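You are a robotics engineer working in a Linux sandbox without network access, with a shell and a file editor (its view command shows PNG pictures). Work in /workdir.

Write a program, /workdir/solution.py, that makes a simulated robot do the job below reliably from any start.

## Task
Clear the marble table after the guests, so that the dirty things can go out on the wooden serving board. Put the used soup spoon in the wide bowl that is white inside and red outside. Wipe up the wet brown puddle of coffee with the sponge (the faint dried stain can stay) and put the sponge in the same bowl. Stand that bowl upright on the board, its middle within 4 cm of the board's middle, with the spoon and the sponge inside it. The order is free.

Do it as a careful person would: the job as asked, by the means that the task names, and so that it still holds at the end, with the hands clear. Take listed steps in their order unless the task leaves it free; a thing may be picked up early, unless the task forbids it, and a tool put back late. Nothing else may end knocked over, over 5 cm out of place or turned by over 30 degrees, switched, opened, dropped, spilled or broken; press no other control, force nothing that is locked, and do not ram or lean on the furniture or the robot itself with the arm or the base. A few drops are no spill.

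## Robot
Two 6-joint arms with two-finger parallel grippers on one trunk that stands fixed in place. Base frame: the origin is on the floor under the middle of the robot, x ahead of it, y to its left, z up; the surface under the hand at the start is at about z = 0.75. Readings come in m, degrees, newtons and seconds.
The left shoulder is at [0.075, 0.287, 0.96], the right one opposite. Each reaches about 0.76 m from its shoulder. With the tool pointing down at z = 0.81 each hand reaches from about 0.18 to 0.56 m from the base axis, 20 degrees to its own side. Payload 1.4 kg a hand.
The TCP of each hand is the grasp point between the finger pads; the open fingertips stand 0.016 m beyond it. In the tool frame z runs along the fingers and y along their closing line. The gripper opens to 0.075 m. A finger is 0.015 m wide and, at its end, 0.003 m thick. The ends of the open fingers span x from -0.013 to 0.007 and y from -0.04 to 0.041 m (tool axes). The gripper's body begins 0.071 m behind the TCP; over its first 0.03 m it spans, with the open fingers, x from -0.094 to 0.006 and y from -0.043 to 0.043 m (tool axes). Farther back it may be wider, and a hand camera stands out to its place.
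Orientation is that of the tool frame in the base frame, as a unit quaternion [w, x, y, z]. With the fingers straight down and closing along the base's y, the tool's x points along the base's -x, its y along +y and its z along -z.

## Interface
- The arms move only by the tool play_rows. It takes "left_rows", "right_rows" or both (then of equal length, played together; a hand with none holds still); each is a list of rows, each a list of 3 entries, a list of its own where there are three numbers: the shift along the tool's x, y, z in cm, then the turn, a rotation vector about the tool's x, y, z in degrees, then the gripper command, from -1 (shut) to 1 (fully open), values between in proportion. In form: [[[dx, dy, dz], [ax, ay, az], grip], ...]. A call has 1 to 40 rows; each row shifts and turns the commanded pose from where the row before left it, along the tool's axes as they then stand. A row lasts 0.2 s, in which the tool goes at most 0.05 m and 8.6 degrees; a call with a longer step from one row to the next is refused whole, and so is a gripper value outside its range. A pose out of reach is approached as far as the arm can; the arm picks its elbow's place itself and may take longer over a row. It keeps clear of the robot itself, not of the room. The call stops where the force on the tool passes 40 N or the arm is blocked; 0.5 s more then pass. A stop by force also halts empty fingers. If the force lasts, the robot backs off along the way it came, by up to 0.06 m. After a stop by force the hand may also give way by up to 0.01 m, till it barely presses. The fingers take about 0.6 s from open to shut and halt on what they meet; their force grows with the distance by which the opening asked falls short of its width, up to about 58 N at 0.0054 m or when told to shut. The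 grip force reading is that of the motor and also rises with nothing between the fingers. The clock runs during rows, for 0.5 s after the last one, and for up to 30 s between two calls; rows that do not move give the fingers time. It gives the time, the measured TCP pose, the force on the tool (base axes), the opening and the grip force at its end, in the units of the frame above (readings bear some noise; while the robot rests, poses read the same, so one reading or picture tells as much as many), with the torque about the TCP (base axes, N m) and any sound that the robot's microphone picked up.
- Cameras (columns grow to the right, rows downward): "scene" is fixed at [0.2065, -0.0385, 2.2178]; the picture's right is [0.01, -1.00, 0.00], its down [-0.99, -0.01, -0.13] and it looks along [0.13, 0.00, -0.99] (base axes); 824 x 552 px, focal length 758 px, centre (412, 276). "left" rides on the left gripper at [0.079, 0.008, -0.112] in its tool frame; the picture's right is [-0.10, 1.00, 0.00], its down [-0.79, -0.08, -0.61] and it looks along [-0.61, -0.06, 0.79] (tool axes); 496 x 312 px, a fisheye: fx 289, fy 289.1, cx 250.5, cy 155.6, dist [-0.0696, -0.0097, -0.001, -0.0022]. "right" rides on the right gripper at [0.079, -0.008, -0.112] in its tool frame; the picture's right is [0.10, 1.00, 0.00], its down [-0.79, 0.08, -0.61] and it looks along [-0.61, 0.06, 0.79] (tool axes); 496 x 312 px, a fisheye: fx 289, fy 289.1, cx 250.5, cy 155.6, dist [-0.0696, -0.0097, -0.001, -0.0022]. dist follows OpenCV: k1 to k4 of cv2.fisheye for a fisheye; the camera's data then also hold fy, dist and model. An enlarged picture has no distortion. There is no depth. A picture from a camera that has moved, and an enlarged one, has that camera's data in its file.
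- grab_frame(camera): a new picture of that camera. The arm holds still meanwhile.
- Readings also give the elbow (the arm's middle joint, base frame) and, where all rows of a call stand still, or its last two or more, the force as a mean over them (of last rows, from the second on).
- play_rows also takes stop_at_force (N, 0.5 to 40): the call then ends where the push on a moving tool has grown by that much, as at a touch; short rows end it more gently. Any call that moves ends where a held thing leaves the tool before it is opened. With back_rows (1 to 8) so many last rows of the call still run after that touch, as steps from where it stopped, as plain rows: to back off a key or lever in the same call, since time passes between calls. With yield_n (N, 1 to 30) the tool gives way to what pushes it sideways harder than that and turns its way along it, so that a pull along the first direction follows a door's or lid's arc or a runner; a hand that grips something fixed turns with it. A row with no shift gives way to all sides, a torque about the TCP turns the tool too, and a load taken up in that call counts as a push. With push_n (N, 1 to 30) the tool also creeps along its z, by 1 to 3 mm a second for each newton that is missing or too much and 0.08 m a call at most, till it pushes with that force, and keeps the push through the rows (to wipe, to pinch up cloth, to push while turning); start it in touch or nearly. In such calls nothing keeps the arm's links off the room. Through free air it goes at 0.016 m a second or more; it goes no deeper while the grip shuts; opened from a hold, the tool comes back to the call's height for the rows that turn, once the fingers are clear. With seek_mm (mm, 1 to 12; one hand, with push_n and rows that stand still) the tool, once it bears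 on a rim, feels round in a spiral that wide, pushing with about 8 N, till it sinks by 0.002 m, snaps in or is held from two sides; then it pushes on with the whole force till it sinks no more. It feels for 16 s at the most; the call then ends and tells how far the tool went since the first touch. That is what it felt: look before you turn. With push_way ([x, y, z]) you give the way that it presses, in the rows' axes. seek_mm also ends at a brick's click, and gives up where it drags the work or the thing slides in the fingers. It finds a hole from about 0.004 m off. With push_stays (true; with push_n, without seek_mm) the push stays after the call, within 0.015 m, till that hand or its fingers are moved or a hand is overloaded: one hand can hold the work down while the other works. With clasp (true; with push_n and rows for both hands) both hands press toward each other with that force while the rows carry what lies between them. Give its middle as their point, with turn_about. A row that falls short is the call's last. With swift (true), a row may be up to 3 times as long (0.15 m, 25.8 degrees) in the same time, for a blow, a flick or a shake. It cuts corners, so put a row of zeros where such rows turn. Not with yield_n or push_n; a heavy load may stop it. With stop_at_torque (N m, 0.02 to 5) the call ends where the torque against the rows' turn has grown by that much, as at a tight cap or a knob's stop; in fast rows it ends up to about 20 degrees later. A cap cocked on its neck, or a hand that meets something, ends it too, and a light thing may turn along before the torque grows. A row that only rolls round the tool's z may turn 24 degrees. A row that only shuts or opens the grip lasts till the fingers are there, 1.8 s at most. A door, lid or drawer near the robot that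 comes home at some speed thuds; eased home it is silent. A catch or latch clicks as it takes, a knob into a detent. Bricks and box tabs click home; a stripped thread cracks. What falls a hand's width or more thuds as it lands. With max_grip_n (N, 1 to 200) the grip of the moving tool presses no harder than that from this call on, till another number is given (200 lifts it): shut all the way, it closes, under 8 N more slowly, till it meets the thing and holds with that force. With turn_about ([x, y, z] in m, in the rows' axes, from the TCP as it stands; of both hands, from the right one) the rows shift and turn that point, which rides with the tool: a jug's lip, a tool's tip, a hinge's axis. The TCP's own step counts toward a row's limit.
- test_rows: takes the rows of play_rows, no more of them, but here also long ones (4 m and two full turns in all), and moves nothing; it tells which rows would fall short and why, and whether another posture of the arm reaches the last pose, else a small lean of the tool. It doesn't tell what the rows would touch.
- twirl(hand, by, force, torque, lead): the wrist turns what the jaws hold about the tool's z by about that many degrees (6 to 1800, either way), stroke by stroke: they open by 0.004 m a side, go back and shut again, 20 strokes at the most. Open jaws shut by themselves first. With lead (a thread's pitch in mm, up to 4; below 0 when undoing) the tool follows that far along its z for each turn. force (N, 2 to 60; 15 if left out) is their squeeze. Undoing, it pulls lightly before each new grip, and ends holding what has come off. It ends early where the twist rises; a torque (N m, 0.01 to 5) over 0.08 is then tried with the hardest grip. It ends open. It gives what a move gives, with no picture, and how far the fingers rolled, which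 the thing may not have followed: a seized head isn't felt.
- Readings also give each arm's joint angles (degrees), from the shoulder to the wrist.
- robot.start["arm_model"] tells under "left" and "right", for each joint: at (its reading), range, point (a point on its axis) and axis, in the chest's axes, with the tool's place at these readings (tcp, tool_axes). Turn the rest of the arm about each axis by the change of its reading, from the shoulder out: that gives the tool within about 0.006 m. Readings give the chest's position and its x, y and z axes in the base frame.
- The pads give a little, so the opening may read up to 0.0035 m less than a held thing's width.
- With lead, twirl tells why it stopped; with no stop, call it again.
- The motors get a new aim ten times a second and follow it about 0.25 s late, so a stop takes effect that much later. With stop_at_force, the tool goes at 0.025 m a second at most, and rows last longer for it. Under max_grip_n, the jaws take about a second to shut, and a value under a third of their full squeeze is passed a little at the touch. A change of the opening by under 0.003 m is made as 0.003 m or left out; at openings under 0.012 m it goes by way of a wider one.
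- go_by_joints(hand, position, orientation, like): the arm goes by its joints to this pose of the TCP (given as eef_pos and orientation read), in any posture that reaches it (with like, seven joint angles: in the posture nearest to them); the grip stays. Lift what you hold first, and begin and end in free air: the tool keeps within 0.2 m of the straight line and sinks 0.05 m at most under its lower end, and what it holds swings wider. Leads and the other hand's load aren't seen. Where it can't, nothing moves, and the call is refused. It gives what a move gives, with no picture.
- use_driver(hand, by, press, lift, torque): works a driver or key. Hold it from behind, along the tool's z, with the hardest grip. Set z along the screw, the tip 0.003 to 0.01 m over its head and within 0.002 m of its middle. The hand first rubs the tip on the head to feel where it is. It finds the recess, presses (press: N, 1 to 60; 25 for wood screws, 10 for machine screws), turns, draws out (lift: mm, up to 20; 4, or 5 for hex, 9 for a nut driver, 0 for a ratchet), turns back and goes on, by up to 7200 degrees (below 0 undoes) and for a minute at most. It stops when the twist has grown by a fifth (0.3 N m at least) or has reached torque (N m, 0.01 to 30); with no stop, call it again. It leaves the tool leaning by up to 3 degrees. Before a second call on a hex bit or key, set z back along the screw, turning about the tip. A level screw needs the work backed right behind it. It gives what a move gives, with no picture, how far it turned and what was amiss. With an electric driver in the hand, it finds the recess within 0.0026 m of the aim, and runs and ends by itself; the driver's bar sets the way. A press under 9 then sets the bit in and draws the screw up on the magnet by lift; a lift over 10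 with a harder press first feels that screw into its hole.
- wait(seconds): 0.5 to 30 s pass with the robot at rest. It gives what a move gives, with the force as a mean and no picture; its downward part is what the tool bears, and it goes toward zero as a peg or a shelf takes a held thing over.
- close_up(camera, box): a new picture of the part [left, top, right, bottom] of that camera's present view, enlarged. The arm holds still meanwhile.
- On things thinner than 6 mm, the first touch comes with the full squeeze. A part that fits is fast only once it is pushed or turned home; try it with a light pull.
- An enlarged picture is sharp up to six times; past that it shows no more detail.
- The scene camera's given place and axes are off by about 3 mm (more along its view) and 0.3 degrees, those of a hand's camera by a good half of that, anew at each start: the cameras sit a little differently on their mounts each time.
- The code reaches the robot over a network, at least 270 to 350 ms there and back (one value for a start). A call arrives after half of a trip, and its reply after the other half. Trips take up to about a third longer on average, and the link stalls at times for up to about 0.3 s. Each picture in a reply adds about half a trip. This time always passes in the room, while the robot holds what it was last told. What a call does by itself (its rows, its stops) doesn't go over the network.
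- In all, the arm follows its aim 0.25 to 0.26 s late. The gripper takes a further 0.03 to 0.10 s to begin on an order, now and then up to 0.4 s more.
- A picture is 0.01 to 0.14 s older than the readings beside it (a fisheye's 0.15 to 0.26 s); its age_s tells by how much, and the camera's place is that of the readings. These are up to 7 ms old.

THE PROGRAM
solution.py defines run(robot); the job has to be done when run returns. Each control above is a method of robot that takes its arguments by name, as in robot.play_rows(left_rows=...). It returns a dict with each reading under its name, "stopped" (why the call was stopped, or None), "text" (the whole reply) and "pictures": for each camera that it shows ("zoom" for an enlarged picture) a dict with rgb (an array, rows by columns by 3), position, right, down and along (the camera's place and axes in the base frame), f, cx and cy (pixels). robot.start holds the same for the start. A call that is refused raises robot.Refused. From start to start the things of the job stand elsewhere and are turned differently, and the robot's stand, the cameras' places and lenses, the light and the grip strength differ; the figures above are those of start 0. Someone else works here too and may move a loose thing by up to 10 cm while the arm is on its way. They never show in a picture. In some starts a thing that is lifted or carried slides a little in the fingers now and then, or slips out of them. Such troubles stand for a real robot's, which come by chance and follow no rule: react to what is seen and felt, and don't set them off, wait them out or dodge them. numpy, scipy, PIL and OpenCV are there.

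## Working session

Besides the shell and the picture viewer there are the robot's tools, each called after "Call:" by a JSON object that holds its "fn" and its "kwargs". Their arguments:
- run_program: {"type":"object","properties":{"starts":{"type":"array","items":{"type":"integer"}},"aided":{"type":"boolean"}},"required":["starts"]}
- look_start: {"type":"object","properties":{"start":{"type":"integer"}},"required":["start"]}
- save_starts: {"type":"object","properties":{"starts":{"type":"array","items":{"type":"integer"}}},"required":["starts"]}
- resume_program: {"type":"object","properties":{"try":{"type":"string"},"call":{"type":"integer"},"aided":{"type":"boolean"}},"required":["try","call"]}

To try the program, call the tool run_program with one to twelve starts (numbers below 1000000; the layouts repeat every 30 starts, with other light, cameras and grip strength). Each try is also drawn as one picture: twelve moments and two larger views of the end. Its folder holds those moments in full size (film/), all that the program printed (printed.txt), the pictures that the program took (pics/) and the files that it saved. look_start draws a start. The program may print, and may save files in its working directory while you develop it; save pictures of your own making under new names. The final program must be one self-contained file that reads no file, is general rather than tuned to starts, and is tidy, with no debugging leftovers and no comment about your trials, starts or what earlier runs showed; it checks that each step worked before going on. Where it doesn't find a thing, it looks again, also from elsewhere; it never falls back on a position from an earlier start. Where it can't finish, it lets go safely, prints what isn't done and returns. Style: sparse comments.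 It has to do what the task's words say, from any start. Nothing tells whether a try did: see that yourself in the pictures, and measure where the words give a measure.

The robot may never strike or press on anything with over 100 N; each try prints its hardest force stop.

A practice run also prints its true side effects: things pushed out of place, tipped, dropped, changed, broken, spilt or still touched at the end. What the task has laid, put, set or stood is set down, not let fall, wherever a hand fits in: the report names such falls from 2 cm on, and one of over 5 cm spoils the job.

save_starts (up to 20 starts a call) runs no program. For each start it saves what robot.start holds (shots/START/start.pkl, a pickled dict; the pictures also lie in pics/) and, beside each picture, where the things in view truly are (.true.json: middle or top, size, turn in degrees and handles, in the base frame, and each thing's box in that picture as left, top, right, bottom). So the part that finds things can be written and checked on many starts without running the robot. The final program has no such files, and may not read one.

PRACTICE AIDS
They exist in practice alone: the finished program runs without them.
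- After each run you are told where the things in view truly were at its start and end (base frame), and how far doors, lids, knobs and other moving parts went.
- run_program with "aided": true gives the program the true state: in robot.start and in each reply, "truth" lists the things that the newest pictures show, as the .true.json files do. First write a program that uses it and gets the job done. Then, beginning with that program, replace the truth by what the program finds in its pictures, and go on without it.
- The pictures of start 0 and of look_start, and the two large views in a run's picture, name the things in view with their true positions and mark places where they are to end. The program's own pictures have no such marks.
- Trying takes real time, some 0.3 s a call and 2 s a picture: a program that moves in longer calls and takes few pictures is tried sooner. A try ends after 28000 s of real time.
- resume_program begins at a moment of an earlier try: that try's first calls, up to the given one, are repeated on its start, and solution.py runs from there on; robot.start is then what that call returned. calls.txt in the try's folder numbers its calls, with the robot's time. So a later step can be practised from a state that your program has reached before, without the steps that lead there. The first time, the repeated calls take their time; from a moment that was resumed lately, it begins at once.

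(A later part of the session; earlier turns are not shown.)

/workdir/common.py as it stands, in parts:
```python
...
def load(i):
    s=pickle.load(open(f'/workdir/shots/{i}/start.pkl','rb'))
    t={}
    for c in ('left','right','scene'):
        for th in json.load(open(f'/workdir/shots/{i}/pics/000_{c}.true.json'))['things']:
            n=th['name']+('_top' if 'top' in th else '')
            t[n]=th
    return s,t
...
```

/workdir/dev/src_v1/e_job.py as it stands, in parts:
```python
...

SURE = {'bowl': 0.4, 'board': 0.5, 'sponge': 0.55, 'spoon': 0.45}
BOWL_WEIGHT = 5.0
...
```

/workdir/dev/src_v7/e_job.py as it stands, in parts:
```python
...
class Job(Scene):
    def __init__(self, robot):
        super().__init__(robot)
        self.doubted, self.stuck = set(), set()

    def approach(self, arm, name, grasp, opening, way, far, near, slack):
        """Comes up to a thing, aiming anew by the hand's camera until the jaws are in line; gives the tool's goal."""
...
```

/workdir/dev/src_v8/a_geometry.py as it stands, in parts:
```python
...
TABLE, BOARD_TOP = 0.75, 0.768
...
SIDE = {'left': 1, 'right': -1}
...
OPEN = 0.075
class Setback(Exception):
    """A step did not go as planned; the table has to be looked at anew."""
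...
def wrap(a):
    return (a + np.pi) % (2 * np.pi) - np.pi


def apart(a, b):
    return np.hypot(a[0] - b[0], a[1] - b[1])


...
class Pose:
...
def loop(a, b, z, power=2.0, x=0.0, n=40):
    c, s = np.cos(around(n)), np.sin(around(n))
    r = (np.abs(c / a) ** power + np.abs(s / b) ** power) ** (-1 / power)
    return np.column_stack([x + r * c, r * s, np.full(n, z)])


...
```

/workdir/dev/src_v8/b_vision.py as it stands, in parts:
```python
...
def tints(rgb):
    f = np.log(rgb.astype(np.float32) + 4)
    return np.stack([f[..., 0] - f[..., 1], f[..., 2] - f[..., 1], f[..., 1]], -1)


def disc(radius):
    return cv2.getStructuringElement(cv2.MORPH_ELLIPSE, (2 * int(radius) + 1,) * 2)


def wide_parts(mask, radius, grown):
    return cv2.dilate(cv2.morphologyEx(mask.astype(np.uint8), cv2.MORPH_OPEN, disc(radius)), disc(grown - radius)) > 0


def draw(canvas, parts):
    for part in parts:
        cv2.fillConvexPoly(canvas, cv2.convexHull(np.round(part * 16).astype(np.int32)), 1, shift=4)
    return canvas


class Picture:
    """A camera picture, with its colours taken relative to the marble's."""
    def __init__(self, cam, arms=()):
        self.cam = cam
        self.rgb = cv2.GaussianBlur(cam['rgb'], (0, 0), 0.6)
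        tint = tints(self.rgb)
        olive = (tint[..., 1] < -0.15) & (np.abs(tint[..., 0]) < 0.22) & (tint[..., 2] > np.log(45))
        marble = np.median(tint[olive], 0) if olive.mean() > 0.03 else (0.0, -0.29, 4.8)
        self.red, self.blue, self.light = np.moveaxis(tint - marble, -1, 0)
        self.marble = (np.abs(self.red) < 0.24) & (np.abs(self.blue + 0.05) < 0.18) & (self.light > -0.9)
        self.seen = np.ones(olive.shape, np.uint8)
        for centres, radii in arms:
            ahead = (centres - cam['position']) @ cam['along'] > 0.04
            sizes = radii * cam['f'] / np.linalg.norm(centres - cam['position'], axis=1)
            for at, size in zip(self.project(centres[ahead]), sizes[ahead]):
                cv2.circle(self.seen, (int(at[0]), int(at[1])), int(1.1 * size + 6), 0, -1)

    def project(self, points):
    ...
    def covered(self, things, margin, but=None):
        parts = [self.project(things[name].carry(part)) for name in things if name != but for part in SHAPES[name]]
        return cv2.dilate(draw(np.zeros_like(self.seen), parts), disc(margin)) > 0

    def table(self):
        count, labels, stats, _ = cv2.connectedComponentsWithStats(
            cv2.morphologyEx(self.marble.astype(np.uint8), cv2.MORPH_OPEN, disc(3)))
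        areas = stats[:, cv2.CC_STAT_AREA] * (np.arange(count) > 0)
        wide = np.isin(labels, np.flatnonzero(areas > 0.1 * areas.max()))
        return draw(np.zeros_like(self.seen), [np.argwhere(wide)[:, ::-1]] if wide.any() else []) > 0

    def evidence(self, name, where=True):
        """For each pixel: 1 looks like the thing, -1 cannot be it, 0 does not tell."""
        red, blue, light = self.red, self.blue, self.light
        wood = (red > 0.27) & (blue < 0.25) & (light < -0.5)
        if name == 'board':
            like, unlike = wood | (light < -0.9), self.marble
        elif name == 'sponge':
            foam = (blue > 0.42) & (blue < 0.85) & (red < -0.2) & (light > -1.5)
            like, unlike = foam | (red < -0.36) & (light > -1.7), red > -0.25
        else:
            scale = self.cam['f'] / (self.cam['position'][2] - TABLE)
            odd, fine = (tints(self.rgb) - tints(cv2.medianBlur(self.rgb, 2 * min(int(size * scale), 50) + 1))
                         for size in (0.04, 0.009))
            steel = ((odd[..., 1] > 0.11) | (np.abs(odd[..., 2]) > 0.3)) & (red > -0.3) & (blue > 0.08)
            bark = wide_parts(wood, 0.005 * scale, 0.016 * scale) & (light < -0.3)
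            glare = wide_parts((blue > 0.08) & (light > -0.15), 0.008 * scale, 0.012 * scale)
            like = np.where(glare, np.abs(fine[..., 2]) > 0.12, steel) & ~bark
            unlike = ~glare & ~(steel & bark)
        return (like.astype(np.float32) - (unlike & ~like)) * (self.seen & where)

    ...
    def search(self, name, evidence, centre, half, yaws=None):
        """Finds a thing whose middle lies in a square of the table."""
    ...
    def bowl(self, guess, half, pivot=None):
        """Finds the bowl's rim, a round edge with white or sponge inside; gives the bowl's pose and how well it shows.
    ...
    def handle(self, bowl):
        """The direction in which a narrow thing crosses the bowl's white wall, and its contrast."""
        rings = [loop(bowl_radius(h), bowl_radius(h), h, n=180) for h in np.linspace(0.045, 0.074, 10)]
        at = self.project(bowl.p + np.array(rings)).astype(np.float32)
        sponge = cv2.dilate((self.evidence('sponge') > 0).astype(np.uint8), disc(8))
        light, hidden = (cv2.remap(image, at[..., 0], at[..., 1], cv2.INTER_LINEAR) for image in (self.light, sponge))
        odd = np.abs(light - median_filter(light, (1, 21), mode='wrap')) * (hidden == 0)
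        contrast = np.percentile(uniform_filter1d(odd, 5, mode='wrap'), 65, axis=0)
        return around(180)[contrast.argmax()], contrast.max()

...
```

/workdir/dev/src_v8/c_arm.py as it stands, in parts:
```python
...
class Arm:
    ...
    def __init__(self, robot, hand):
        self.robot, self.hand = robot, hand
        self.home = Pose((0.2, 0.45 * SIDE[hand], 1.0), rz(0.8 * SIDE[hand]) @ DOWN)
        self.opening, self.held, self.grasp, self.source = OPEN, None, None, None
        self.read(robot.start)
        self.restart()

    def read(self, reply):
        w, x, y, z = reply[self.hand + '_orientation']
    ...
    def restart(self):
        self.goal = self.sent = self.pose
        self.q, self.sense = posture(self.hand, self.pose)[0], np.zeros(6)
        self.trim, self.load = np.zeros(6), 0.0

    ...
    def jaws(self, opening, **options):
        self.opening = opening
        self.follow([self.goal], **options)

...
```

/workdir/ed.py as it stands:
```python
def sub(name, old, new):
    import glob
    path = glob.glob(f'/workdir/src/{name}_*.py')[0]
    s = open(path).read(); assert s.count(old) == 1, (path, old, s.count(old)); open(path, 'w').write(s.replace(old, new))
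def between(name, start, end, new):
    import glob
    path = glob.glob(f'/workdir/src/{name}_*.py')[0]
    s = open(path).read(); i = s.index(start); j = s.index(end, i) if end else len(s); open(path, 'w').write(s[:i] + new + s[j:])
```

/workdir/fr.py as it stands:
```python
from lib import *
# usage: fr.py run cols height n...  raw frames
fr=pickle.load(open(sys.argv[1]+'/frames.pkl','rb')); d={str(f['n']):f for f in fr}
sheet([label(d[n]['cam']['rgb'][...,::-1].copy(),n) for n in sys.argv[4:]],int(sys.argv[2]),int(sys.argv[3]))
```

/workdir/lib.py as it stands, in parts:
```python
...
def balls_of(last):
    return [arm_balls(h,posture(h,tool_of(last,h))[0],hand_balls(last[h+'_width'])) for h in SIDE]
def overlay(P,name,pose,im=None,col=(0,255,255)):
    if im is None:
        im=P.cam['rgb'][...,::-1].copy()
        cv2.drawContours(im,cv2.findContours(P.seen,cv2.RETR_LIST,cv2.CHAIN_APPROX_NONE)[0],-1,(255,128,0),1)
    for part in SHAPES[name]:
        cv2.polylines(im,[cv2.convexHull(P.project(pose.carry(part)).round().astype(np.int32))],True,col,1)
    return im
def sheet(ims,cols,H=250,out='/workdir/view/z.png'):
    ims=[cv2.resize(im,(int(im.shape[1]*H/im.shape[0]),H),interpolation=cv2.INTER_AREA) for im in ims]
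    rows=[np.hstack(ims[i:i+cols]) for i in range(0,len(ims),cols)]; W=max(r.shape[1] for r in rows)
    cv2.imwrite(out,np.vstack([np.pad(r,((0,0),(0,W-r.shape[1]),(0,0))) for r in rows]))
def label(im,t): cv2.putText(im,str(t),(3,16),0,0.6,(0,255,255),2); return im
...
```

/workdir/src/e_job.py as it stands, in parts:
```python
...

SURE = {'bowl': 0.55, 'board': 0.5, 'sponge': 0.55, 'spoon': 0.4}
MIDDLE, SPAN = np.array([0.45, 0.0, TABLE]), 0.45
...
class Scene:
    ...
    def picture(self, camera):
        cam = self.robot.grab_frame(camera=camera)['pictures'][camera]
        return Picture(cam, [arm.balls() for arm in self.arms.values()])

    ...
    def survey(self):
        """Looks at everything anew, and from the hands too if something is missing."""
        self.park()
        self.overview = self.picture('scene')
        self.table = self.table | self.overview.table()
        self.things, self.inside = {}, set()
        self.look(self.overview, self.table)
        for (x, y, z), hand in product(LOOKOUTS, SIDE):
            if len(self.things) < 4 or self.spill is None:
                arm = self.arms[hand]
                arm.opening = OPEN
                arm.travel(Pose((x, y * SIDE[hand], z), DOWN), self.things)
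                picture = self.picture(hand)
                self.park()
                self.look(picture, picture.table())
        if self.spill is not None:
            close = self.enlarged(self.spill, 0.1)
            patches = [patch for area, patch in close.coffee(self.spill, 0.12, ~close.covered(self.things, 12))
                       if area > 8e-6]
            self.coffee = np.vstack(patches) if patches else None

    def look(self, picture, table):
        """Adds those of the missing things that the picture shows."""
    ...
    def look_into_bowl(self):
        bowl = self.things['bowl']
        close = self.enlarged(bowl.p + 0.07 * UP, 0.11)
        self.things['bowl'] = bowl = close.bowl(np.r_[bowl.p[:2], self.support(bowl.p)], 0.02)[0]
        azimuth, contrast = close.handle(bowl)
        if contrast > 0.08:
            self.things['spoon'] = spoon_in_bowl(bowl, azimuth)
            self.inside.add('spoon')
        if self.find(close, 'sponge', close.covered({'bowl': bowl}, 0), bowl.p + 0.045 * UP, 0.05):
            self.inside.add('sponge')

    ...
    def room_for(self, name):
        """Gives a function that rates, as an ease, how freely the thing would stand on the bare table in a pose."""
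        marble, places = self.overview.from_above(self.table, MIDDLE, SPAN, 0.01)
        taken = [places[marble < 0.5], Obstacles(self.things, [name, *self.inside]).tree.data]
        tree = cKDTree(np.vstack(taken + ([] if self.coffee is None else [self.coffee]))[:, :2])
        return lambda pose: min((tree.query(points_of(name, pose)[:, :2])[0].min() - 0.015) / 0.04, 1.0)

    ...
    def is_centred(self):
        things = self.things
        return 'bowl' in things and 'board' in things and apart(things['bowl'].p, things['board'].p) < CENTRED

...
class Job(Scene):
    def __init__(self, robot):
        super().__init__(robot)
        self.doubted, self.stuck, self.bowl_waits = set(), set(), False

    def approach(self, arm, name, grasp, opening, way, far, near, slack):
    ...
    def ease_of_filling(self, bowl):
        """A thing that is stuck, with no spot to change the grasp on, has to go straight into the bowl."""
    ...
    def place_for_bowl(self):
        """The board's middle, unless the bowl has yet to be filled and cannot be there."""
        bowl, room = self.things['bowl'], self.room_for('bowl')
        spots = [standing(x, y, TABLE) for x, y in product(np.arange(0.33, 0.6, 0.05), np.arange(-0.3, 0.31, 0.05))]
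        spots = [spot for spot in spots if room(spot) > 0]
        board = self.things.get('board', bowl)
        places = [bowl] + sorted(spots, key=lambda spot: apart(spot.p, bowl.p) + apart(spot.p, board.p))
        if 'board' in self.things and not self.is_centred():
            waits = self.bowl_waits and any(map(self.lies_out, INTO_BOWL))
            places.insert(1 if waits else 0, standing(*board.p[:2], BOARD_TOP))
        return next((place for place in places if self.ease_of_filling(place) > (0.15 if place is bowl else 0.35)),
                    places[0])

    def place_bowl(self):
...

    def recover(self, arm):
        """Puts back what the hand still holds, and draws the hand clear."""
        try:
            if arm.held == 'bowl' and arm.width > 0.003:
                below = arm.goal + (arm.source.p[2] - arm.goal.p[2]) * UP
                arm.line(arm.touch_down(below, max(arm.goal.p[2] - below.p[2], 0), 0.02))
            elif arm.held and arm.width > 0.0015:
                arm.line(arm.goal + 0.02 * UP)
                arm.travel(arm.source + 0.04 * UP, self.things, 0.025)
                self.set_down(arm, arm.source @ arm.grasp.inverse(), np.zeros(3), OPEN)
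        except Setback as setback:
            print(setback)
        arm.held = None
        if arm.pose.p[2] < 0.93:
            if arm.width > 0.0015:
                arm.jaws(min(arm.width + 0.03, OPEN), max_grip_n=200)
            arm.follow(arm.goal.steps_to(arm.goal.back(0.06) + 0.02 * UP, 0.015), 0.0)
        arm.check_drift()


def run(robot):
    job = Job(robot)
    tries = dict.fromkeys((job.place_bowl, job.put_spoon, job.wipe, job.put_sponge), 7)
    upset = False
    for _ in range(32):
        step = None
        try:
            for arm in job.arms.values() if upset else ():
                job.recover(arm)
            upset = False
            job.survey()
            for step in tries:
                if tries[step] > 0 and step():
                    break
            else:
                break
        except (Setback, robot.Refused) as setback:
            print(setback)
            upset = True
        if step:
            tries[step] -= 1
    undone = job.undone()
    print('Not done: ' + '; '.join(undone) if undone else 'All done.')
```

```bash
cd /workdir && for r in runs/063_*; do echo "$r: $(grep -v '^[#=. -]' $r/printed.txt | cut -c1-90 | tr '\n' '|')"; done; grep -E '^(==|--|the|INJ|   [a-z]+:)|jaws<|pic scene survey' runs/063_start219/printed.txt | cut -c1-190
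```

```text
runs/063_start210: INJECT spoon at 0.44 [419 -50 897] ['travel', 'lower_into_bowl', 'use']|dropped on purpose|INJECT sponge at 0.63 [535 226 815] ['travel', 'rub', 'use']|dropped on purpose|All done.||
runs/063_start211: INJECT spoon at 0.66 [451 -88 960] ['travel', 'lower_into_bowl', 'use']|dropped on purpose|INJECT sponge at 0.64 [410 -144 923] ['travel', 'lower_into_bowl', 'use']|dropped on purpose|the spoon is not where it was|Not done: put the spoon in the bowl||
runs/063_start219: INJECT spoon at 0.48 [434 -82 929] ['travel', 'lower_into_bowl', 'use']|dropped on purpose|the spoon is slipping|INJECT sponge at 0.57 [443 -159 937] ['travel', 'lower_into_bowl', 'use']|dropped on purpose|the spoon is not where it was|the spoon is not where it was|the spoon is not where it was|the spoon is not where it was|Not done: put the spoon in the bowl; stand the bowl on the middle of the board||
runs/063_start240: INJECT spoon at 0.71 [483 -94 940] ['travel', 'lower_into_bowl', 'use']|dropped on purpose|INJECT sponge at 0.60 [499 -103 934] ['travel', 'lower_into_bowl', 'use']|dropped on purpose|All done.||
runs/063_start241: INJECT spoon at 0.46 [419 -21 924] ['travel', 'lower_into_bowl', 'use']|dropped on purpose|the right arm was stopped: stopped in row 4 (right hand): the held thing left the tool; th|INJECT sponge at 0.39 [449 -9 913] ['travel', 'lower_into_bowl', 'use']|dropped on purpose|All done.||
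runs/063_start242: the spoon is not where it was|INJECT spoon at 0.49 [407 -96 913] ['travel', 'lower_into_bowl', 'use']|dropped on purpose|INJECT sponge at 0.40 [481 -22 901] ['travel', 'lower_into_bowl', 'use']|dropped on purpose|All done.||
runs/063_start243: the spoon is not where it was|INJECT spoon at 0.74 [450 -136 957] ['travel', 'lower_into_bowl', 'use']|dropped on purpose|INJECT sponge at 0.66 [431 -152 969] ['travel', 'lower_into_bowl', 'use']|dropped on purpose|All done.||
runs/063_start244: INJECT spoon at 0.72 [511 -203 947] ['travel', 'lower_into_bowl', 'use']|dropped on purpose|INJECT sponge at 0.40 [499 147 815] ['travel', 'rub', 'use']|dropped on purpose|All done.||
runs/063_start245: the spoon is not where it was|INJECT spoon at 0.69 [527 -89 945] ['travel', 'lower_into_bowl', 'use']|dropped on purpose|INJECT sponge at 0.51 [542 212 890] ['travel', 'lower_into_bowl', 'use']|dropped on purpose|All done.||
runs/063_start246: INJECT spoon at 0.58 [426 -33 919] ['travel', 'lower_into_bowl', 'use']|dropped on purpose|INJECT sponge at 0.78 [587 -69 926] ['travel', 'lower_into_bowl', 'use']|dropped on purpose|All done.||
runs/063_start247: INJECT spoon at 0.32 [430 -20 898] ['travel', 'lower_into_bowl', 'use']|dropped on purpose|INJECT sponge at 0.30 [495 238 814] ['travel', 'rub', 'use']|dropped on purpose|All done.||
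runs/063_start248: INJECT spoon at 0.75 [497 -131 950] ['travel', 'lower_into_bowl', 'use']|dropped on purpose|INJECT sponge at 0.32 [495 -72 902] ['travel', 'lower_into_bowl', 'use']|dropped on purpose|All done.||
#3 pic scene survey spoon[391 -6 759]t0y-79 bowl[540 -20 792]t0y180 sponge[654 158 766]top0.782 board[404 -256 759]t0y12
== survey {'bowl': ('[538 -26 750]', 0), 'board': ('[398 -262 750]', 11), 'sponge': ('[653 153 750]', 43), 'spoon': ('[389 -11 750]', -80)} in  coffee 6096 sponge 
   bowl:1.57 board:0.96 bowl:1.57 handle:0.01 sponge:0.00 edge:0.00 sponge:1.00 edge:0.97 spoon:0.90 
-- plan_bowl  ease 0.97 right 0.3s 
#28 pic scene survey bowl[404 -257 810]t0y170
== survey {'bowl': ('[402 -262 768]', 0), 'board': ('[398 -262 750]', 11), 'sponge': ('[654 153 750]', 43), 'spoon': ('[389 -11 750]', -79)} in  coffee 4915 sponge 
   bowl:1.80 board:0.95 bowl:1.97 handle:0.02 sponge:0.00 edge:0.00 sponge:1.00 edge:0.97 spoon:0.86 
-- plan_pick spoon ease 1.00 right 0.0s uses 24 best 1.00
-- plan_pick spoon ease 0.93 right 0.0s uses 5 best 0.93
INJECT spoon at 0.48 [434 -82 929] ['travel', 'lower_into_bowl', 'use']
#45 pic scene survey spoon[511 -28 760]t178y-72
== survey {'bowl': ('[402 -262 768]', 0), 'board': ('[398 -262 750]', 11), 'sponge': ('[654 153 750]', 43), 'spoon': ('[510 -30 750]', -71)} in  coffee 4914 sponge 
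   bowl:1.80 board:0.94 bowl:1.96 handle:0.02 sponge:0.00 edge:0.00 sponge:1.00 edge:0.97 spoon:0.73 
-- plan_pick spoon ease 0.86 left 0.0s uses 24 best 1.00
-- plan_pick spoon ease -2.04 right 0.0s uses 5 best 0.93
the spoon is slipping
#61 pic scene survey spoon[198 419 989]t94y33
== survey {'bowl': ('[402 -262 768]', 0), 'board': ('[398 -262 750]', 11), 'sponge': ('[654 153 750]', 43)} in  coffee 4916 sponge 
   bowl:1.80 board:0.95 bowl:1.97 handle:0.02 sponge:0.00 edge:0.00 sponge:1.00 edge:0.97 spoon:0.06 spoon:0.10 spoon:0.24 spoon:0.33 spoon:0.35 
-- plan_pick sponge ease -2.06 left 0.0s uses 16 best 1.00
-- plan_pick sponge ease -2.06 left 0.0s uses 8 best 1.00
-- plan_drag  ease 0.53 left 0.2s 
#87 pic scene survey sponge[581 180 766]top0.782
== survey {'bowl': ('[402 -262 768]', 0), 'board': ('[398 -262 750]', 11), 'sponge': ('[580 176 750]', 45)} in  coffee 4895 sponge 
   bowl:1.81 board:0.94 bowl:1.97 handle:0.02 sponge:0.00 edge:0.00 sponge:1.00 edge:0.97 spoon:0.12 spoon:0.28 spoon:0.13 spoon:0.34 spoon:0.32 
-- plan_pick sponge ease 0.77 left 0.0s uses 16 best 1.00
-- plan_pick sponge ease 0.77 left 0.0s uses 9 best 1.00
#149 pic scene survey
== survey {'bowl': ('[402 -262 768]', 0), 'board': ('[398 -262 750]', 11), 'sponge': ('[413 40 750]', 151), 'spoon': ('[884 207 750]', -4)} in  coffee None sponge 
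   bowl:1.81 board:0.95 bowl:1.97 handle:0.02 sponge:0.00 edge:0.00 sponge:1.00 edge:0.95 spoon:0.07 spoon:0.19 spoon:0.16 spoon:0.32 spoon:0.44 
-- plan_pick spoon ease -2.25 left 0.0s uses 24 best 1.00
-- plan_pick spoon ease -2.41 right 0.0s uses 5 best 0.93
-- plan_pick sponge ease 1.00 left 0.0s uses 16 best 1.00
-- plan_pick sponge ease 1.00 right 0.0s uses 10 best 1.00
INJECT sponge at 0.57 [443 -159 937] ['travel', 'lower_into_bowl', 'use']
#184 pic scene survey sponge[505 -59 766]top0.782
== survey {'bowl': ('[402 -262 768]', 0), 'board': ('[398 -262 750]', 11), 'sponge': ('[504 -63 750]', 43), 'spoon': ('[497 -157 750]', -55)} in  coffee None sponge 
   bowl:1.80 board:0.95 bowl:1.96 handle:0.01 sponge:0.00 edge:0.00 sponge:1.00 edge:1.00 spoon:0.09 spoon:0.24 spoon:0.47 
-- plan_bowl  ease 0.99 right 0.2s 
#215 pic scene survey bowl[379 59 792]t0y-141
== survey {'bowl': ('[376 54 750]', 0), 'board': ('[398 -262 750]', 11), 'sponge': ('[504 -63 750]', 43), 'spoon': ('[431 -392 750]', 2)} in  coffee None sponge 
   bowl:1.49 board:0.96 bowl:1.49 handle:0.01 sponge:0.00 edge:0.00 sponge:1.00 edge:1.00 spoon:0.08 spoon:0.56 
-- plan_pick spoon ease 1.00 right 0.0s uses 24 best 1.00
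-- plan_pick spoon ease 0.92 right 0.0s uses 10 best 0.93
the spoon is not where it was
#229 pic scene survey
== survey {'bowl': ('[376 54 750]', 0), 'board': ('[398 -262 750]', 11), 'sponge': ('[504 -63 750]', 43), 'spoon': ('[428 -393 750]', 2)} in  coffee None sponge 
   bowl:1.49 board:0.96 bowl:1.49 handle:0.01 sponge:0.00 edge:0.00 sponge:1.00 edge:1.00 spoon:0.07 spoon:0.58 
-- plan_pick spoon ease 1.00 right 0.0s uses 24 best 1.00
-- plan_pick spoon ease 0.92 right 0.0s uses 10 best 0.93
the spoon is not where it was
#243 pic scene survey
== survey {'bowl': ('[376 54 750]', 0), 'board': ('[398 -262 750]', 11), 'sponge': ('[504 -63 750]', 43), 'spoon': ('[563 -410 750]', 161)} in  coffee None sponge 
   bowl:1.49 board:0.96 bowl:1.49 handle:0.01 sponge:0.00 edge:0.00 sponge:1.00 edge:1.00 spoon:0.06 spoon:0.60 
-- plan_pick spoon ease 0.92 right 0.0s uses 24 best 1.00
-- plan_pick spoon ease -2.11 right 0.0s uses 10 best 0.93
#249 pic scene survey
== survey {'bowl': ('[376 54 750]', 0), 'board': ('[398 -262 750]', 11), 'sponge': ('[504 -63 750]', 43), 'spoon': ('[429 -394 750]', 1)} in  coffee None sponge 
   bowl:1.48 board:0.96 bowl:1.49 handle:0.01 sponge:0.00 edge:0.00 sponge:1.00 edge:1.00 spoon:0.06 spoon:0.52 
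-- plan_pick spoon ease 1.00 right 0.0s uses 24 best 1.00
-- plan_pick spoon ease 0.92 right 0.0s uses 10 best 0.93
the spoon is not where it was
#263 pic scene survey
== survey {'bowl': ('[376 54 750]', 0), 'board': ('[398 -262 750]', 11), 'sponge': ('[504 -63 750]', 43), 'spoon': ('[431 -393 750]', 2)} in  coffee None sponge 
   bowl:1.49 board:0.96 bowl:1.49 handle:0.01 sponge:0.00 edge:0.00 sponge:0.99 edge:1.00 spoon:0.06 spoon:0.53 
-- plan_pick spoon ease 1.00 right 0.0s uses 24 best 1.00
-- plan_pick spoon ease 0.92 right 0.0s uses 10 best 0.93
the spoon is not where it was
#277 pic scene survey
== survey {'bowl': ('[376 54 750]', 0), 'board': ('[398 -262 750]', 11), 'sponge': ('[504 -63 750]', 43), 'spoon': ('[432 -395 750]', 1)} in  coffee None sponge 
   bowl:1.48 board:0.96 bowl:1.49 handle:0.01 sponge:0.00 edge:0.00 sponge:1.00 edge:1.00 spoon:0.06 spoon:0.53 
-- plan_pick sponge ease 0.73 right 0.0s uses 16 best 1.00
-- plan_pick sponge ease 0.73 right 0.0s uses 16 best 1.00
#323 pic scene survey
== survey {'bowl': ('[376 54 750]', 0), 'board': ('[398 -262 750]', 11), 'sponge': ('[387 51 795]', 9), 'spoon': ('[432 -393 750]', 2)} in {'sponge'} coffee None sponge 
   bowl:1.50 board:0.96 bowl:1.52 handle:0.03 sponge:1.00 edge:0.96 spoon:0.06 spoon:0.51 
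```

View /workdir/runs/063_start219/film.png

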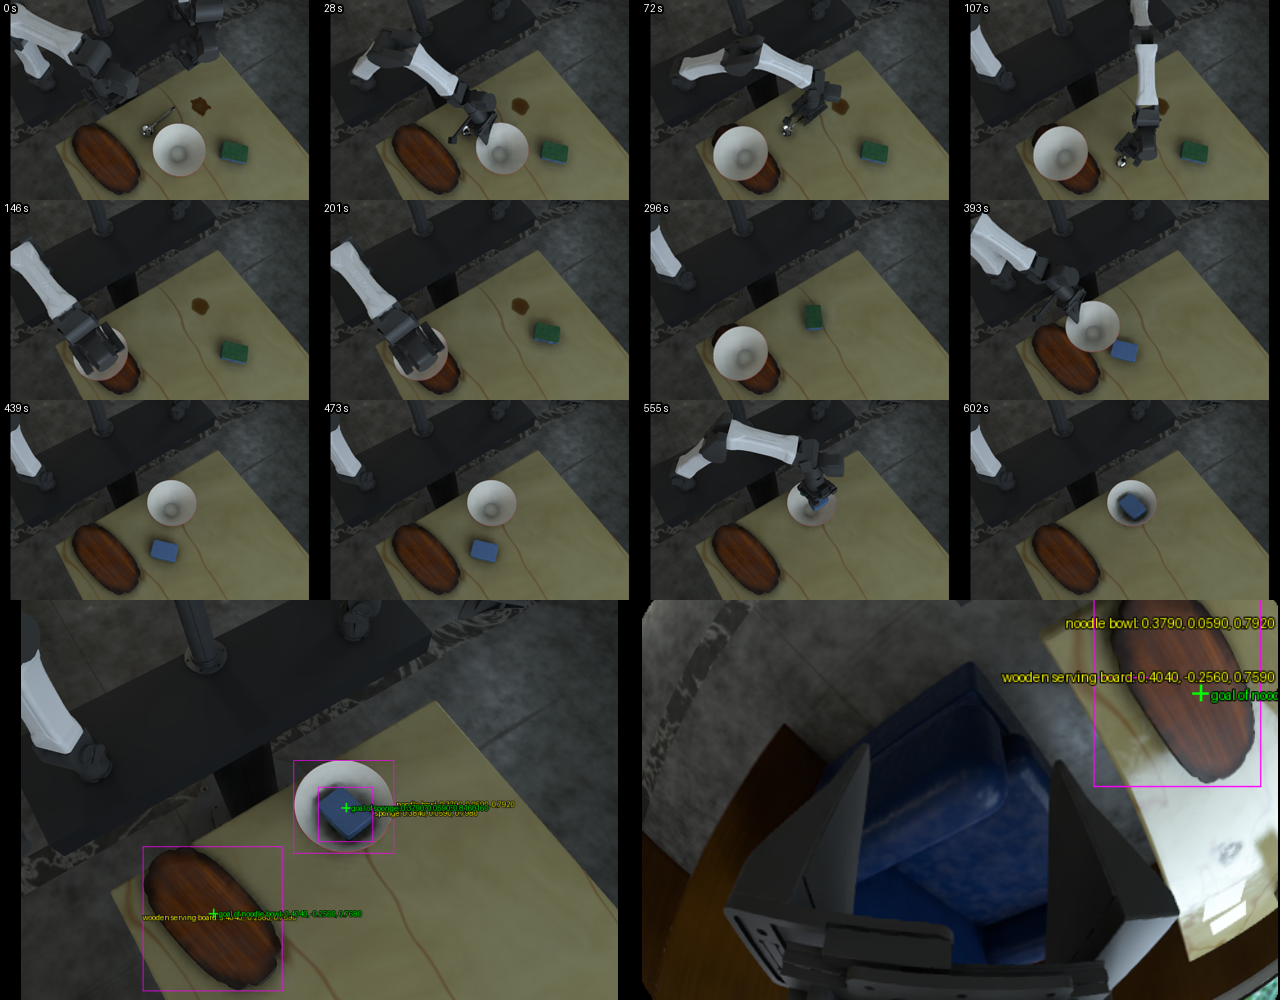

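```bash
cd /workdir && sed -n '/^#47 /,/^#66 /p' runs/063_start219/printed.txt | cut -c1-150; grep -h -A2 'jaws<close_on' runs/06[1-3]*/printed.txt | grep -E 'g[23][0-9]' | grep -E 'close_on|take' | awk '{print $4,$(NF-1),$NF}' | paste - - | sort | uniq -c | sort -k3 | awk '{print $3,$4,$6,$7}' | tr '\n' ';'; python3 fr.py 063_start219 3 312 49 51 53 | tail -1; tail -12 runs/063_start211/printed.txt | cut -c1-200
```

```text
#47 pic zoom survey
== survey {'bowl': ('[402 -262 768]', 0), 'board': ('[398 -262 750]', 11), 'sponge': ('[654 153 750]', 43), 'spoon': ('[510 -30 750]', -71)} in  coffe
   bowl:1.80 board:0.94 bowl:1.96 handle:0.02 sponge:0.00 edge:0.00 sponge:1.00 edge:0.97 spoon:0.73 
-- plan_pick spoon ease 0.86 left 0.0s uses 24 best 1.00
-- plan_pick spoon ease -2.04 right 0.0s uses 5 best 0.93
#48 100s l _drop<travel p[507 -27 845] err[-2 0 -0] rot[-0.1 -0.2 -0.1] F[-7 4 -0] w50.0 g0 
#49 101s l _drop<line p[507 -28 816] err[-2 -1 1] rot[-0.2 -0.2 -0.4] F[5 -2 1] w50.0 g0 
#50 pic left sight
   found [516 -41 750] yaw -72 shift [6 -11] sure 0.82
#51 103s l _drop<line p[519 -38 794] err[4 -0 2] rot[-0.3 -0.5 -0.0] F[-12 7 1] w50.0 g0 
#52 pic left sight
   found [514 -46 750] yaw -70 shift [-2 -5] sure 0.65
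#53 104s l _drop<line p[510 -41 787] err[-3 2 -6] rot[0.8 0.9 0.6] F[10 -6 -3] w50.0 g0 
#54 pic left sight
   found [517 -50 750] yaw -72 shift [3 -4] sure 0.79
#55 107s l _drop<line p[517 -49 777] err[1 -2 10] rot[-0.6 -0.5 0.2] F[-5 5 4] w50.0 g0 
#56 108s l _drop<line p[517 -48 776] err[1 -1 15] rot[-0.6 -0.4 0.0] F[-10 7 5] w50.0 g0 
#57 112s l _drop<jaws p[523 -52 775] err[7 -5 15] rot[-1.5 -1.8 -0.4] F[-2 2 4] w4.1 g29 
#58 114s l _drop<line p[514 -49 794] err[-2 -2 -2] rot[-0.6 0.3 -0.7] F[2 -1 -2] w1.1 g22 
the spoon is slipping
#59 116s l _drop<recover p[506 -18 866] err[-1 1 -2] rot[0.2 0.4 -0.2] F[7 -4 -0] w1.1 g23 
#60 121s l _drop<travel p[198 450 999] err[-2 0 -1] rot[0.1 0.0 -0.3] F[4 4 3] w1.1 g22 
#61 pic scene survey spoon[198 419 989]t94y33
#62 pic zoom look_into_bowl
   ! {'heard': 'thud'}
#63 126s l _drop<travel p[276 147 1013] err[5 -3 -2] rot[-0.3 -1.0 -0.0] F[-3 2 -1] w74.7 g0 
#64 pic left survey spoon[28 252 9]t0y-11
#65 130s l _drop<travel p[199 451 1000] err[-1 1 0] rot[0.6 0.3 0.1] F[0 -0 -1] w74.7 g0 
#66 133s r _drop<travel p[275 -147 1014] err[5 3 -1] rot[0.2 -1.0 0.2] F[2 -0 1] w75.1 g0 
w5.6 g28 w5.6 g28;w6.2 g25 w6.0 g24;w6.3 g30 w6.3 g30;w6.4 g30 w6.4 g30;w6.6 g26 w6.4 g26;#245 pic zoom look_into_bowl
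#246 449s l _drop<travel p[274 145 1016] err[4 -5 1] rot[-0.8 -0.9 0.2] F[-1 2 -2] w75.0 g0 
#247 pic left survey
#248 453s l _drop<travel p[199 451 1002] err[-1 1 2] rot[0.6 0.3 0.2] F[2 1 2] w75.0 g0 
#249 pic zoom survey
== survey {'bowl': ('[448 -240 768]', 0), 'board': ('[448 -250 750]', 2), 'sponge': ('[424 -252 813]', 109), 'spoon': ('[213 -226 750]', 43)} in {'sponge'} coffee None sponge 
   bowl:1.69 board:0.84 bowl:1.50 handle:0.06 sponge:1.00 edge:1.00 spoon:0.11 spoon:0.62 
-- plan_pick spoon ease -0.10 right 0.0s uses 24 best 1.00
-- plan_pick spoon ease -1.04 right 0.0s uses 5 best 0.93
Not done: put the spoon in the bowl

........................................................................................................................................................................................................Traceback (most recent call last):
  File "/workdir/fr.py", line 3, in <module>
    fr=pickle.load(open(sys.argv[1]+'/frames.pkl','rb')); d={str(f['n']):f for f in fr}
                   ~~~~^^^^^^^^^^^^^^^^^^^^^^^^^^^^^^^^
FileNotFoundError: [Errno 2] No such file or directory: '063_start219/frames.pkl'
```

```bash
cd /workdir && cat > t54.py <<'E'
from lib import *
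ims=[]
for spec in sys.argv[1:]:
    run,ns=spec.split(':'); fr={f['n']:f for f in pickle.load(open(glob.glob(f'runs/{run}')[0]+'/frames.pkl','rb'))}
    for n in ns.split(','):
        f=fr[int(n)]; P=Picture(f['cam'],balls_of(f['last'])); im=P.cam['rgb'][...,::-1].copy()
        if f['cam'].get('model')=='fisheye':
            th={k:Pose(*v) for k,v in f['things'].items()}
            e=P.evidence('spoon',P.table()&~P.covered(th,3,'board')); pose,sure=P.search('spoon',e,np.array([.45,0,TABLE]),.45)
            im[e>0]=im[e>0]//2+np.array([0,0,127],np.uint8); overlay(P,'spoon',pose,im); n+=f' {sure:.2f}'
        ims.append(label(im,f'{run[-3:]}:{n}'))
sheet(ims,3,312)
E
grep -E 'pic (left|right) survey|pic zoom look' runs/063_start219/printed.txt | sed -n '14,26p' | cut -c1-40; grep -E 'pic (left|right) survey|pic zoom look' runs/063_start211/printed.txt | tail -8 | cut -c1-40;  grep -E 'pic zoom look' runs/061_start211/printed.txt | tail -1
```

```text
#150 pic zoom look_into_bowl
#152 pic left survey
#155 pic right survey
#158 pic left survey
#161 pic right survey
#185 pic zoom look_into_bowl
#187 pic left survey
#190 pic right survey
#216 pic zoom look_into_bowl
#218 pic left survey
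#230 pic zoom look_into_bowl
#232 pic left survey
#244 pic zoom look_into_bowl
#105 pic zoom look_into_bowl
#119 pic zoom look_into_bowl
#168 pic zoom look_into_bowl
#188 pic zoom look_into_bowl
#233 pic zoom look_into_bowl
#235 pic left survey
#245 pic zoom look_into_bowl
#247 pic left survey
#276 pic zoom look_into_bowl
```

```bash
cd /workdir && python3 t54.py 063_start219:161,190,218,232 063_start211:235,247,233 061_start211:276
```

```text
(no output)
```

View /workdir/view/z.png

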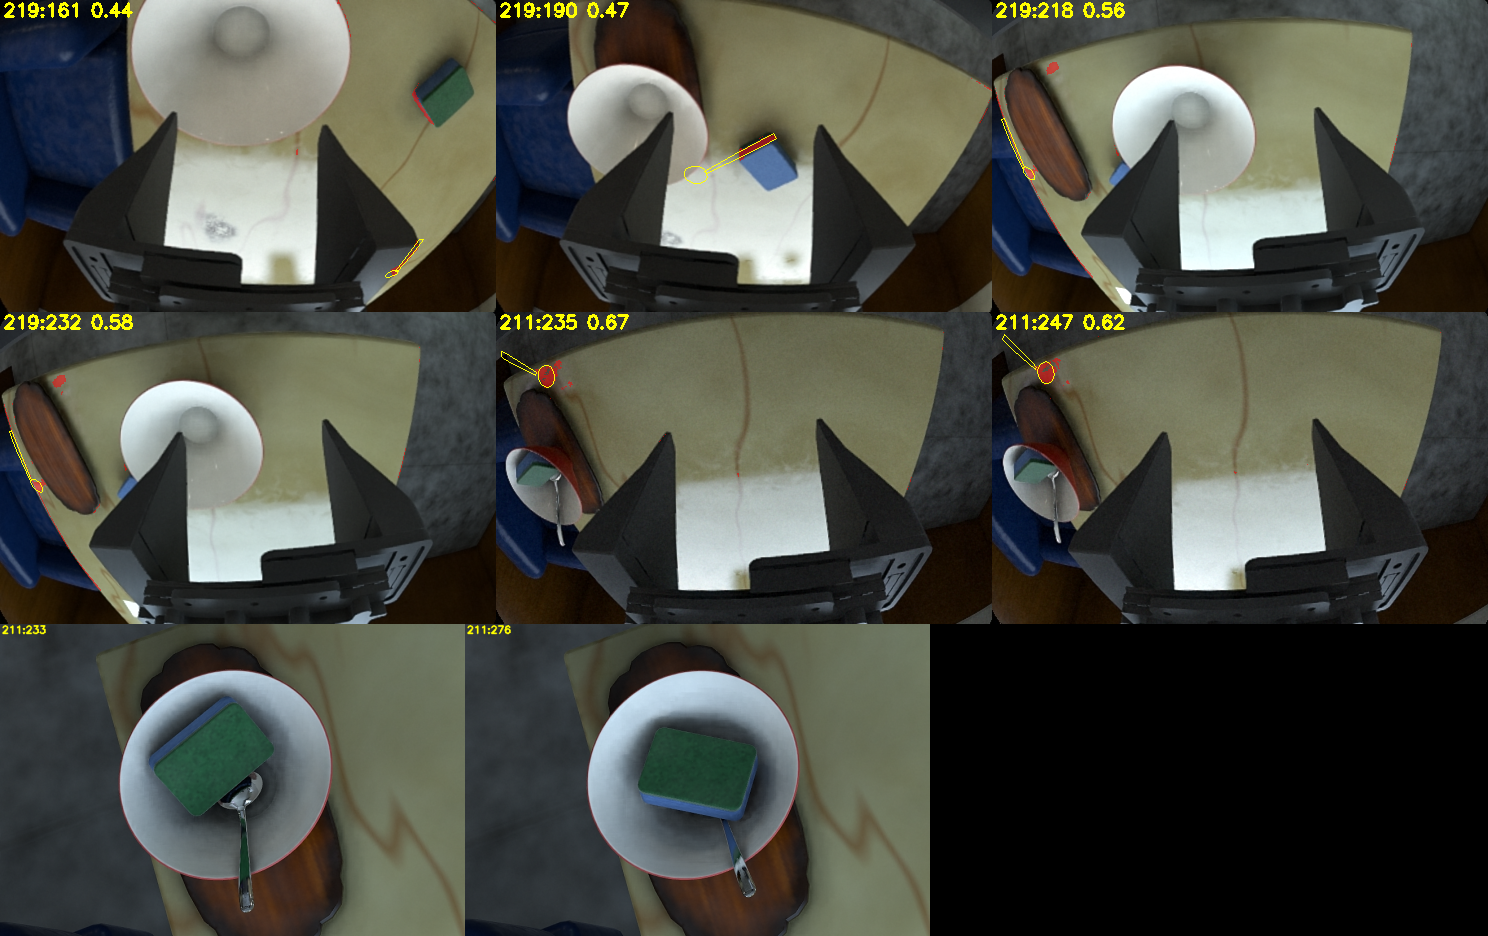

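```bash
cd /workdir && cat > /tmp/p.py <<'E'
from ed import *
sub('b','''        self.cam = cam
''','''        self.cam, self.scale = cam, cam['f'] / (cam['position'][2] - TABLE)
''')
sub('b','''            scale = self.cam['f'] / (self.cam['position'][2] - TABLE)
            odd, fine = (tints(self.rgb) - tints(cv2.medianBlur(self.rgb, 2 * min(int(size * scale), 50) + 1))
''','''            odd, fine = (tints(self.rgb) - tints(cv2.medianBlur(self.rgb, 2 * min(int(size * self.scale), 50) + 1))
''')
sub('b','wide_parts(wood, 0.005 * scale, 0.016 * scale)','self.wide(wood, 0.005, 0.016)')
sub('b','wide_parts((blue > 0.08) & (light > -0.15), 0.008 * scale, 0.012 * scale)','self.wide((blue > 0.08) & (light > -0.15), 0.008, 0.012)')
between('b','def wide_parts(','def draw(','')
sub('b','''    def table(self):''','''    def within(self, centre, radius):
        return draw(np.zeros_like(self.seen), [self.project(centre + loop(radius, radius, 0))]) > 0

    def wide(self, mask, radius, grown):
        """The parts of a mask that hold a disc of this radius (m), with the disc grown."""
        core = cv2.morphologyEx(mask.astype(np.uint8), cv2.MORPH_OPEN, disc(radius * self.scale))
        return cv2.dilate(core, disc((grown - radius) * self.scale)) > 0

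    def table(self):''')
sub('b','''        sponge = cv2.dilate((self.evidence('sponge') > 0).astype(np.uint8), disc(8))
''','''        sponge = self.wide(self.evidence('sponge') > 0, 0.007, 0.012).astype(np.uint8)
''')
sub('e',"self.look(picture, picture.table())","self.look(picture, picture.table() & picture.within((x + 0.08, y * SIDE[hand], TABLE), 0.28))")
sub('e',"'spoon': 0.4}","'spoon': 0.45}")
sub('c','''            self.restart()
            raise Setback(f"the {self.hand} arm was stopped''','''            self.restart()
            self.held = None if 'left the tool' in reply['stopped'] else self.held
            raise Setback(f"the {self.hand} arm was stopped''')
sub('e',"            if arm.held == 'bowl' and arm.width > 0.003:","            if arm.held == 'bowl':")
sub('e',"            elif arm.held and arm.width > 0.0015:","            elif arm.held:")
sub('e','''            if arm.width > 0.0015:
                arm.jaws(min(arm.width + 0.03, OPEN), max_grip_n=200)
''','''            arm.jaws(min(arm.width + 0.03, OPEN), max_grip_n=200)
''')
sub('e','''        self.doubted, self.stuck, self.bowl_waits = set(), set(), False
''','''        self.doubted, self.stuck = set(), set()
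        self.filling, self.bowl_waits = True, False
''')
sub('e','''        bowl, room = self.things['bowl'], self.room_for('bowl')
''','''        bowl, room = self.things['bowl'], self.room_for('bowl')
''')
sub('e','''        return next((place for place in places if self.ease_of_filling(place) > (0.15 if place is bowl else 0.35)),
                    places[0])
''','''        fit = (place for place in places if self.ease_of_filling(place) > (0.15 if place is bowl else 0.35))
        return next(fit, places[0]) if self.filling else places[0]
''')
sub('e',"waits = self.bowl_waits and any(","waits = self.filling and self.bowl_waits and any(")
sub('e','''    def recover(self, arm):''','''    def end_filling(self):
        """With no other step left, the bowl is to go onto the board as it is."""
        again, self.filling = self.filling and not self.is_centred(), False
        return again

    def recover(self, arm):''')
sub('e',"job.wipe, job.put_sponge), 7)","job.wipe, job.put_sponge, job.end_filling), 7)")
E
PYTHONPATH=. python3 /tmp/p.py; ./build.sh; sed -n 1,25p src/b_vision.py; cat > t55.py <<'E'
from lib import *
pos,neg=[],[]
for run in sorted(glob.glob('runs/05[6-9]_*')+glob.glob('runs/06*'))[int(sys.argv[1])::2]:
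    fr=pickle.load(open(run+'/frames.pkl','rb')); seen=set()
    for k,f in enumerate(fr):
        if f['who'][0]!='look_into_bowl' and 'look_into_bowl' not in f['who'][:2]: continue
        T=fr[k-1]['truth']
        if 'bowl' not in T or 'spoon' not in T: continue
        ins=T['spoon']['centre'][2]>.795 and apart(T['spoon']['centre'],T['bowl']['centre'])<.09; sp='sponge' in T and apart(T['sponge']['centre'],T['bowl']['centre'])<.05
        key=(ins,sp,round(T['bowl']['centre'][1],2))
        if key in seen: continue
        seen.add(key)
        P=Picture(f['cam'],balls_of(f['last'])); b=P.bowl(np.r_[f['things']['bowl'][0][:2],T['bowl']['centre'][2]-.042],.02)[0]; a,c=P.handle(b)
        t=np.arctan2(*(np.array(T['spoon']['centre'])-T['bowl']['centre'])[1::-1])
        (pos if ins else neg).append((round(float(c),2),run[5:8]+run[-4:]+f':{f["n"]}',round(np.degrees(wrap(a-t))) if ins else sp))
print(len(pos),sorted(pos)[:8],sorted(pos,key=lambda v:-abs(v[2]))[:4]); print(len(neg),sorted(neg)[::-1][:6], P.scale)
E
python3 t55.py 0 & python3 t55.py 1; wait; python3 t54.py 063_start219:161 >/dev/null
```

```text
# ---------------------------------------------------------------- vision

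def tints(rgb):
    f = np.log(rgb.astype(np.float32) + 4)
    return np.stack([f[..., 0] - f[..., 1], f[..., 2] - f[..., 1], f[..., 1]], -1)


def disc(radius):
    return cv2.getStructuringElement(cv2.MORPH_ELLIPSE, (2 * int(radius) + 1,) * 2)


def draw(canvas, parts):
    for part in parts:
        cv2.fillConvexPoly(canvas, cv2.convexHull(np.round(part * 16).astype(np.int32)), 1, shift=4)
    return canvas


class Picture:
    """A camera picture, with its colours taken relative to the marble's."""

    def __init__(self, cam, arms=()):
        self.cam, self.scale = cam, cam['f'] / (cam['position'][2] - TABLE)
        self.rgb = cv2.GaussianBlur(cam['rgb'], (0, 0), 0.6)
63 [(0.19, '056t161:62', -1), (0.22, '060t217:108', -1), (0.23, '056t161:166', -4), (0.24, '058t192:60', -3), (0.24, '063t246:74', -1), (0.28, '056t156:160', -2), (0.29, '063t246:252', -5), (0.3, '057t166:186', 0)] [(0.43, '059t186:62', -6), (0.4, '059t186:149', -6), (0.52, '060t215:120', 5), (0.36, '060t215:225', 5)]
66 [(0.03, '060t211:475', np.True_), (0.03, '058t192:2', np.False_), (0.03, '057t180:28', np.False_), (0.02, '063t248:4', np.False_), (0.02, '063t248:28', np.False_), (0.02, '063t246:23', np.False_)] 1953.1750518183533
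58 [(0.17, '060t218:220', -4), (0.2, '059t185:160', 0), (0.22, '056t155:65', 0), (0.22, '063t210:101', -5), (0.22, '063t243:91', 5), (0.23, '056t162:153', -3), (0.23, '057t169:101', 5), (0.23, '059t189:63', -3)] [(1.38, '056t151:170', -8), (1.48, '056t151:65', -7), (0.74, '059t187:97', -7), (0.97, '059t194:63', -7)]
64 [(0.07, '056t192:251', np.True_), (0.04, '060t210:271', np.True_), (0.03, '063t219:324', np.True_), (0.02, '063t247:29', np.False_), (0.02, '063t243:30', np.False_), (0.02, '063t241:30', np.False_)] 1823.158963941087
```

```bash
cd /workdir && sed -i 's/if contrast > 0.08:/if contrast > 0.11:/' src/e_job.py && sed -i 's/^        print(.\\n. + .\.. \* 2500)$/        pass/' src/z_spy.py && tail -8 src/z_spy.py && ./build.sh && sed -n '/^#42 /,/^#45 /p' runs/063_start219/printed.txt | cut -c1-120
```

```text
    globals()[_n] = _mk(globals()[_n], _n)
def run(robot):
    s = Spy(robot)
    try:
        _run(s)
    finally:
        pass
        pickle.dump(s.frames, open('frames.pkl', 'wb'))
#42 83s r _drop<line p[435 -81 962] err[1 -0 -0] rot[0.3 -0.1 0.2] F[1 1 1] w74.4 g0 
#43 85s r _drop<jaws p[434 -82 962] err[-0 -1 -0] rot[0.1 0.2 0.1] F[-1 -1 -1] w0.0 g38 
dropped on purpose
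#44 91s r _drop<travel p[199 -451 1001] err[-1 -1 1] rot[-0.4 -0.1 0.0] F[0 1 0] w0.0 g39 
#45 pic scene survey spoon[511 -28 760]t178y-72
```

```bash
cd /workdir && cp dev/src_v8/z_spy.py src/z_spy.py && ./build.sh
```

```text
(no output)
```

Call:
{"fn": "resume_program", "kwargs": {"try": "063_start219", "call": 58, "aided": true}}

```text
start 219: the program ran to its end; ended at 403 s after 167 calls; force stops 0; side effects: none; picture: runs/064_start219/film.png
truly, at the start (base frame, m): soup spoon middle [0.391, -0.006, 0.759], turned -79.0 degrees; noodle bowl middle [0.54, -0.02, 0.792], turned 180.0 degrees; sponge middle [0.654, 0.158, 0.766]; wooden serving board top [0.404, -0.256, 0.768], turned 12.0 degrees; wooden serving board middle [0.404, -0.256, 0.759], turned 12.0 degrees
truly, at the end (base frame, m): soup spoon middle [0.402, -0.208, 0.829], turned -101.0 degrees; noodle bowl middle [0.404, -0.256, 0.81], turned 170.0 degrees; sponge middle [0.412, -0.271, 0.827]; wooden serving board top [0.404, -0.256, 0.768], turned 12.0 degrees; wooden serving board middle [0.404, -0.256, 0.759], turned 12.0 degrees
......................................................................................................................................................................................................................................................................................................................................................................................................................................................................................................................................................................................................................................................................................................................................................................................................................................................................................................................................................................................................................................................................................................................................................................................................................................................................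.............................................................................................................................................................................................................................................................................................................................................................................................................................................................................................................................................................................................................................................................................................................................................................................................................................................................................................................................................................................................................................................................................................................................................................................................................................................................................................................................
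```

Call:
{"fn": "resume_program", "kwargs": {"try": "063_start219", "call": 44, "aided": true}}

```text
start 219: the program ran to its end; ended at 402 s after 188 calls; force stops 0; side effects: none; picture: runs/065_start219/film.png
truly, at the start (base frame, m): soup spoon middle [0.391, -0.006, 0.759], turned -79.0 degrees; noodle bowl middle [0.54, -0.02, 0.792], turned 180.0 degrees; sponge middle [0.654, 0.158, 0.766]; wooden serving board top [0.404, -0.256, 0.768], turned 12.0 degrees; wooden serving board middle [0.404, -0.256, 0.759], turned 12.0 degrees
truly, at the end (base frame, m): soup spoon middle [0.411, -0.206, 0.83], turned -93.0 degrees; noodle bowl middle [0.404, -0.256, 0.81], turned 169.0 degrees; sponge middle [0.411, -0.274, 0.829]; wooden serving board top [0.404, -0.256, 0.768], turned 12.0 degrees; wooden serving board middle [0.404, -0.256, 0.759], turned 12.0 degrees
..........................................................................................................................................................................................................................................................................................................................................................................................................................................................................................................................................................................................................................................................................................................................................................................................................................................................................................................................................................................................................................................................................................................................................................................................................................................................................................................................................................................................................................................................................................................................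.........................................................................................................................................................................................................................................................................................................................................................................................................................................................................................................................................................................................................................................................................................................................................................................................................................................................................................................................................................................................................................................................................
```

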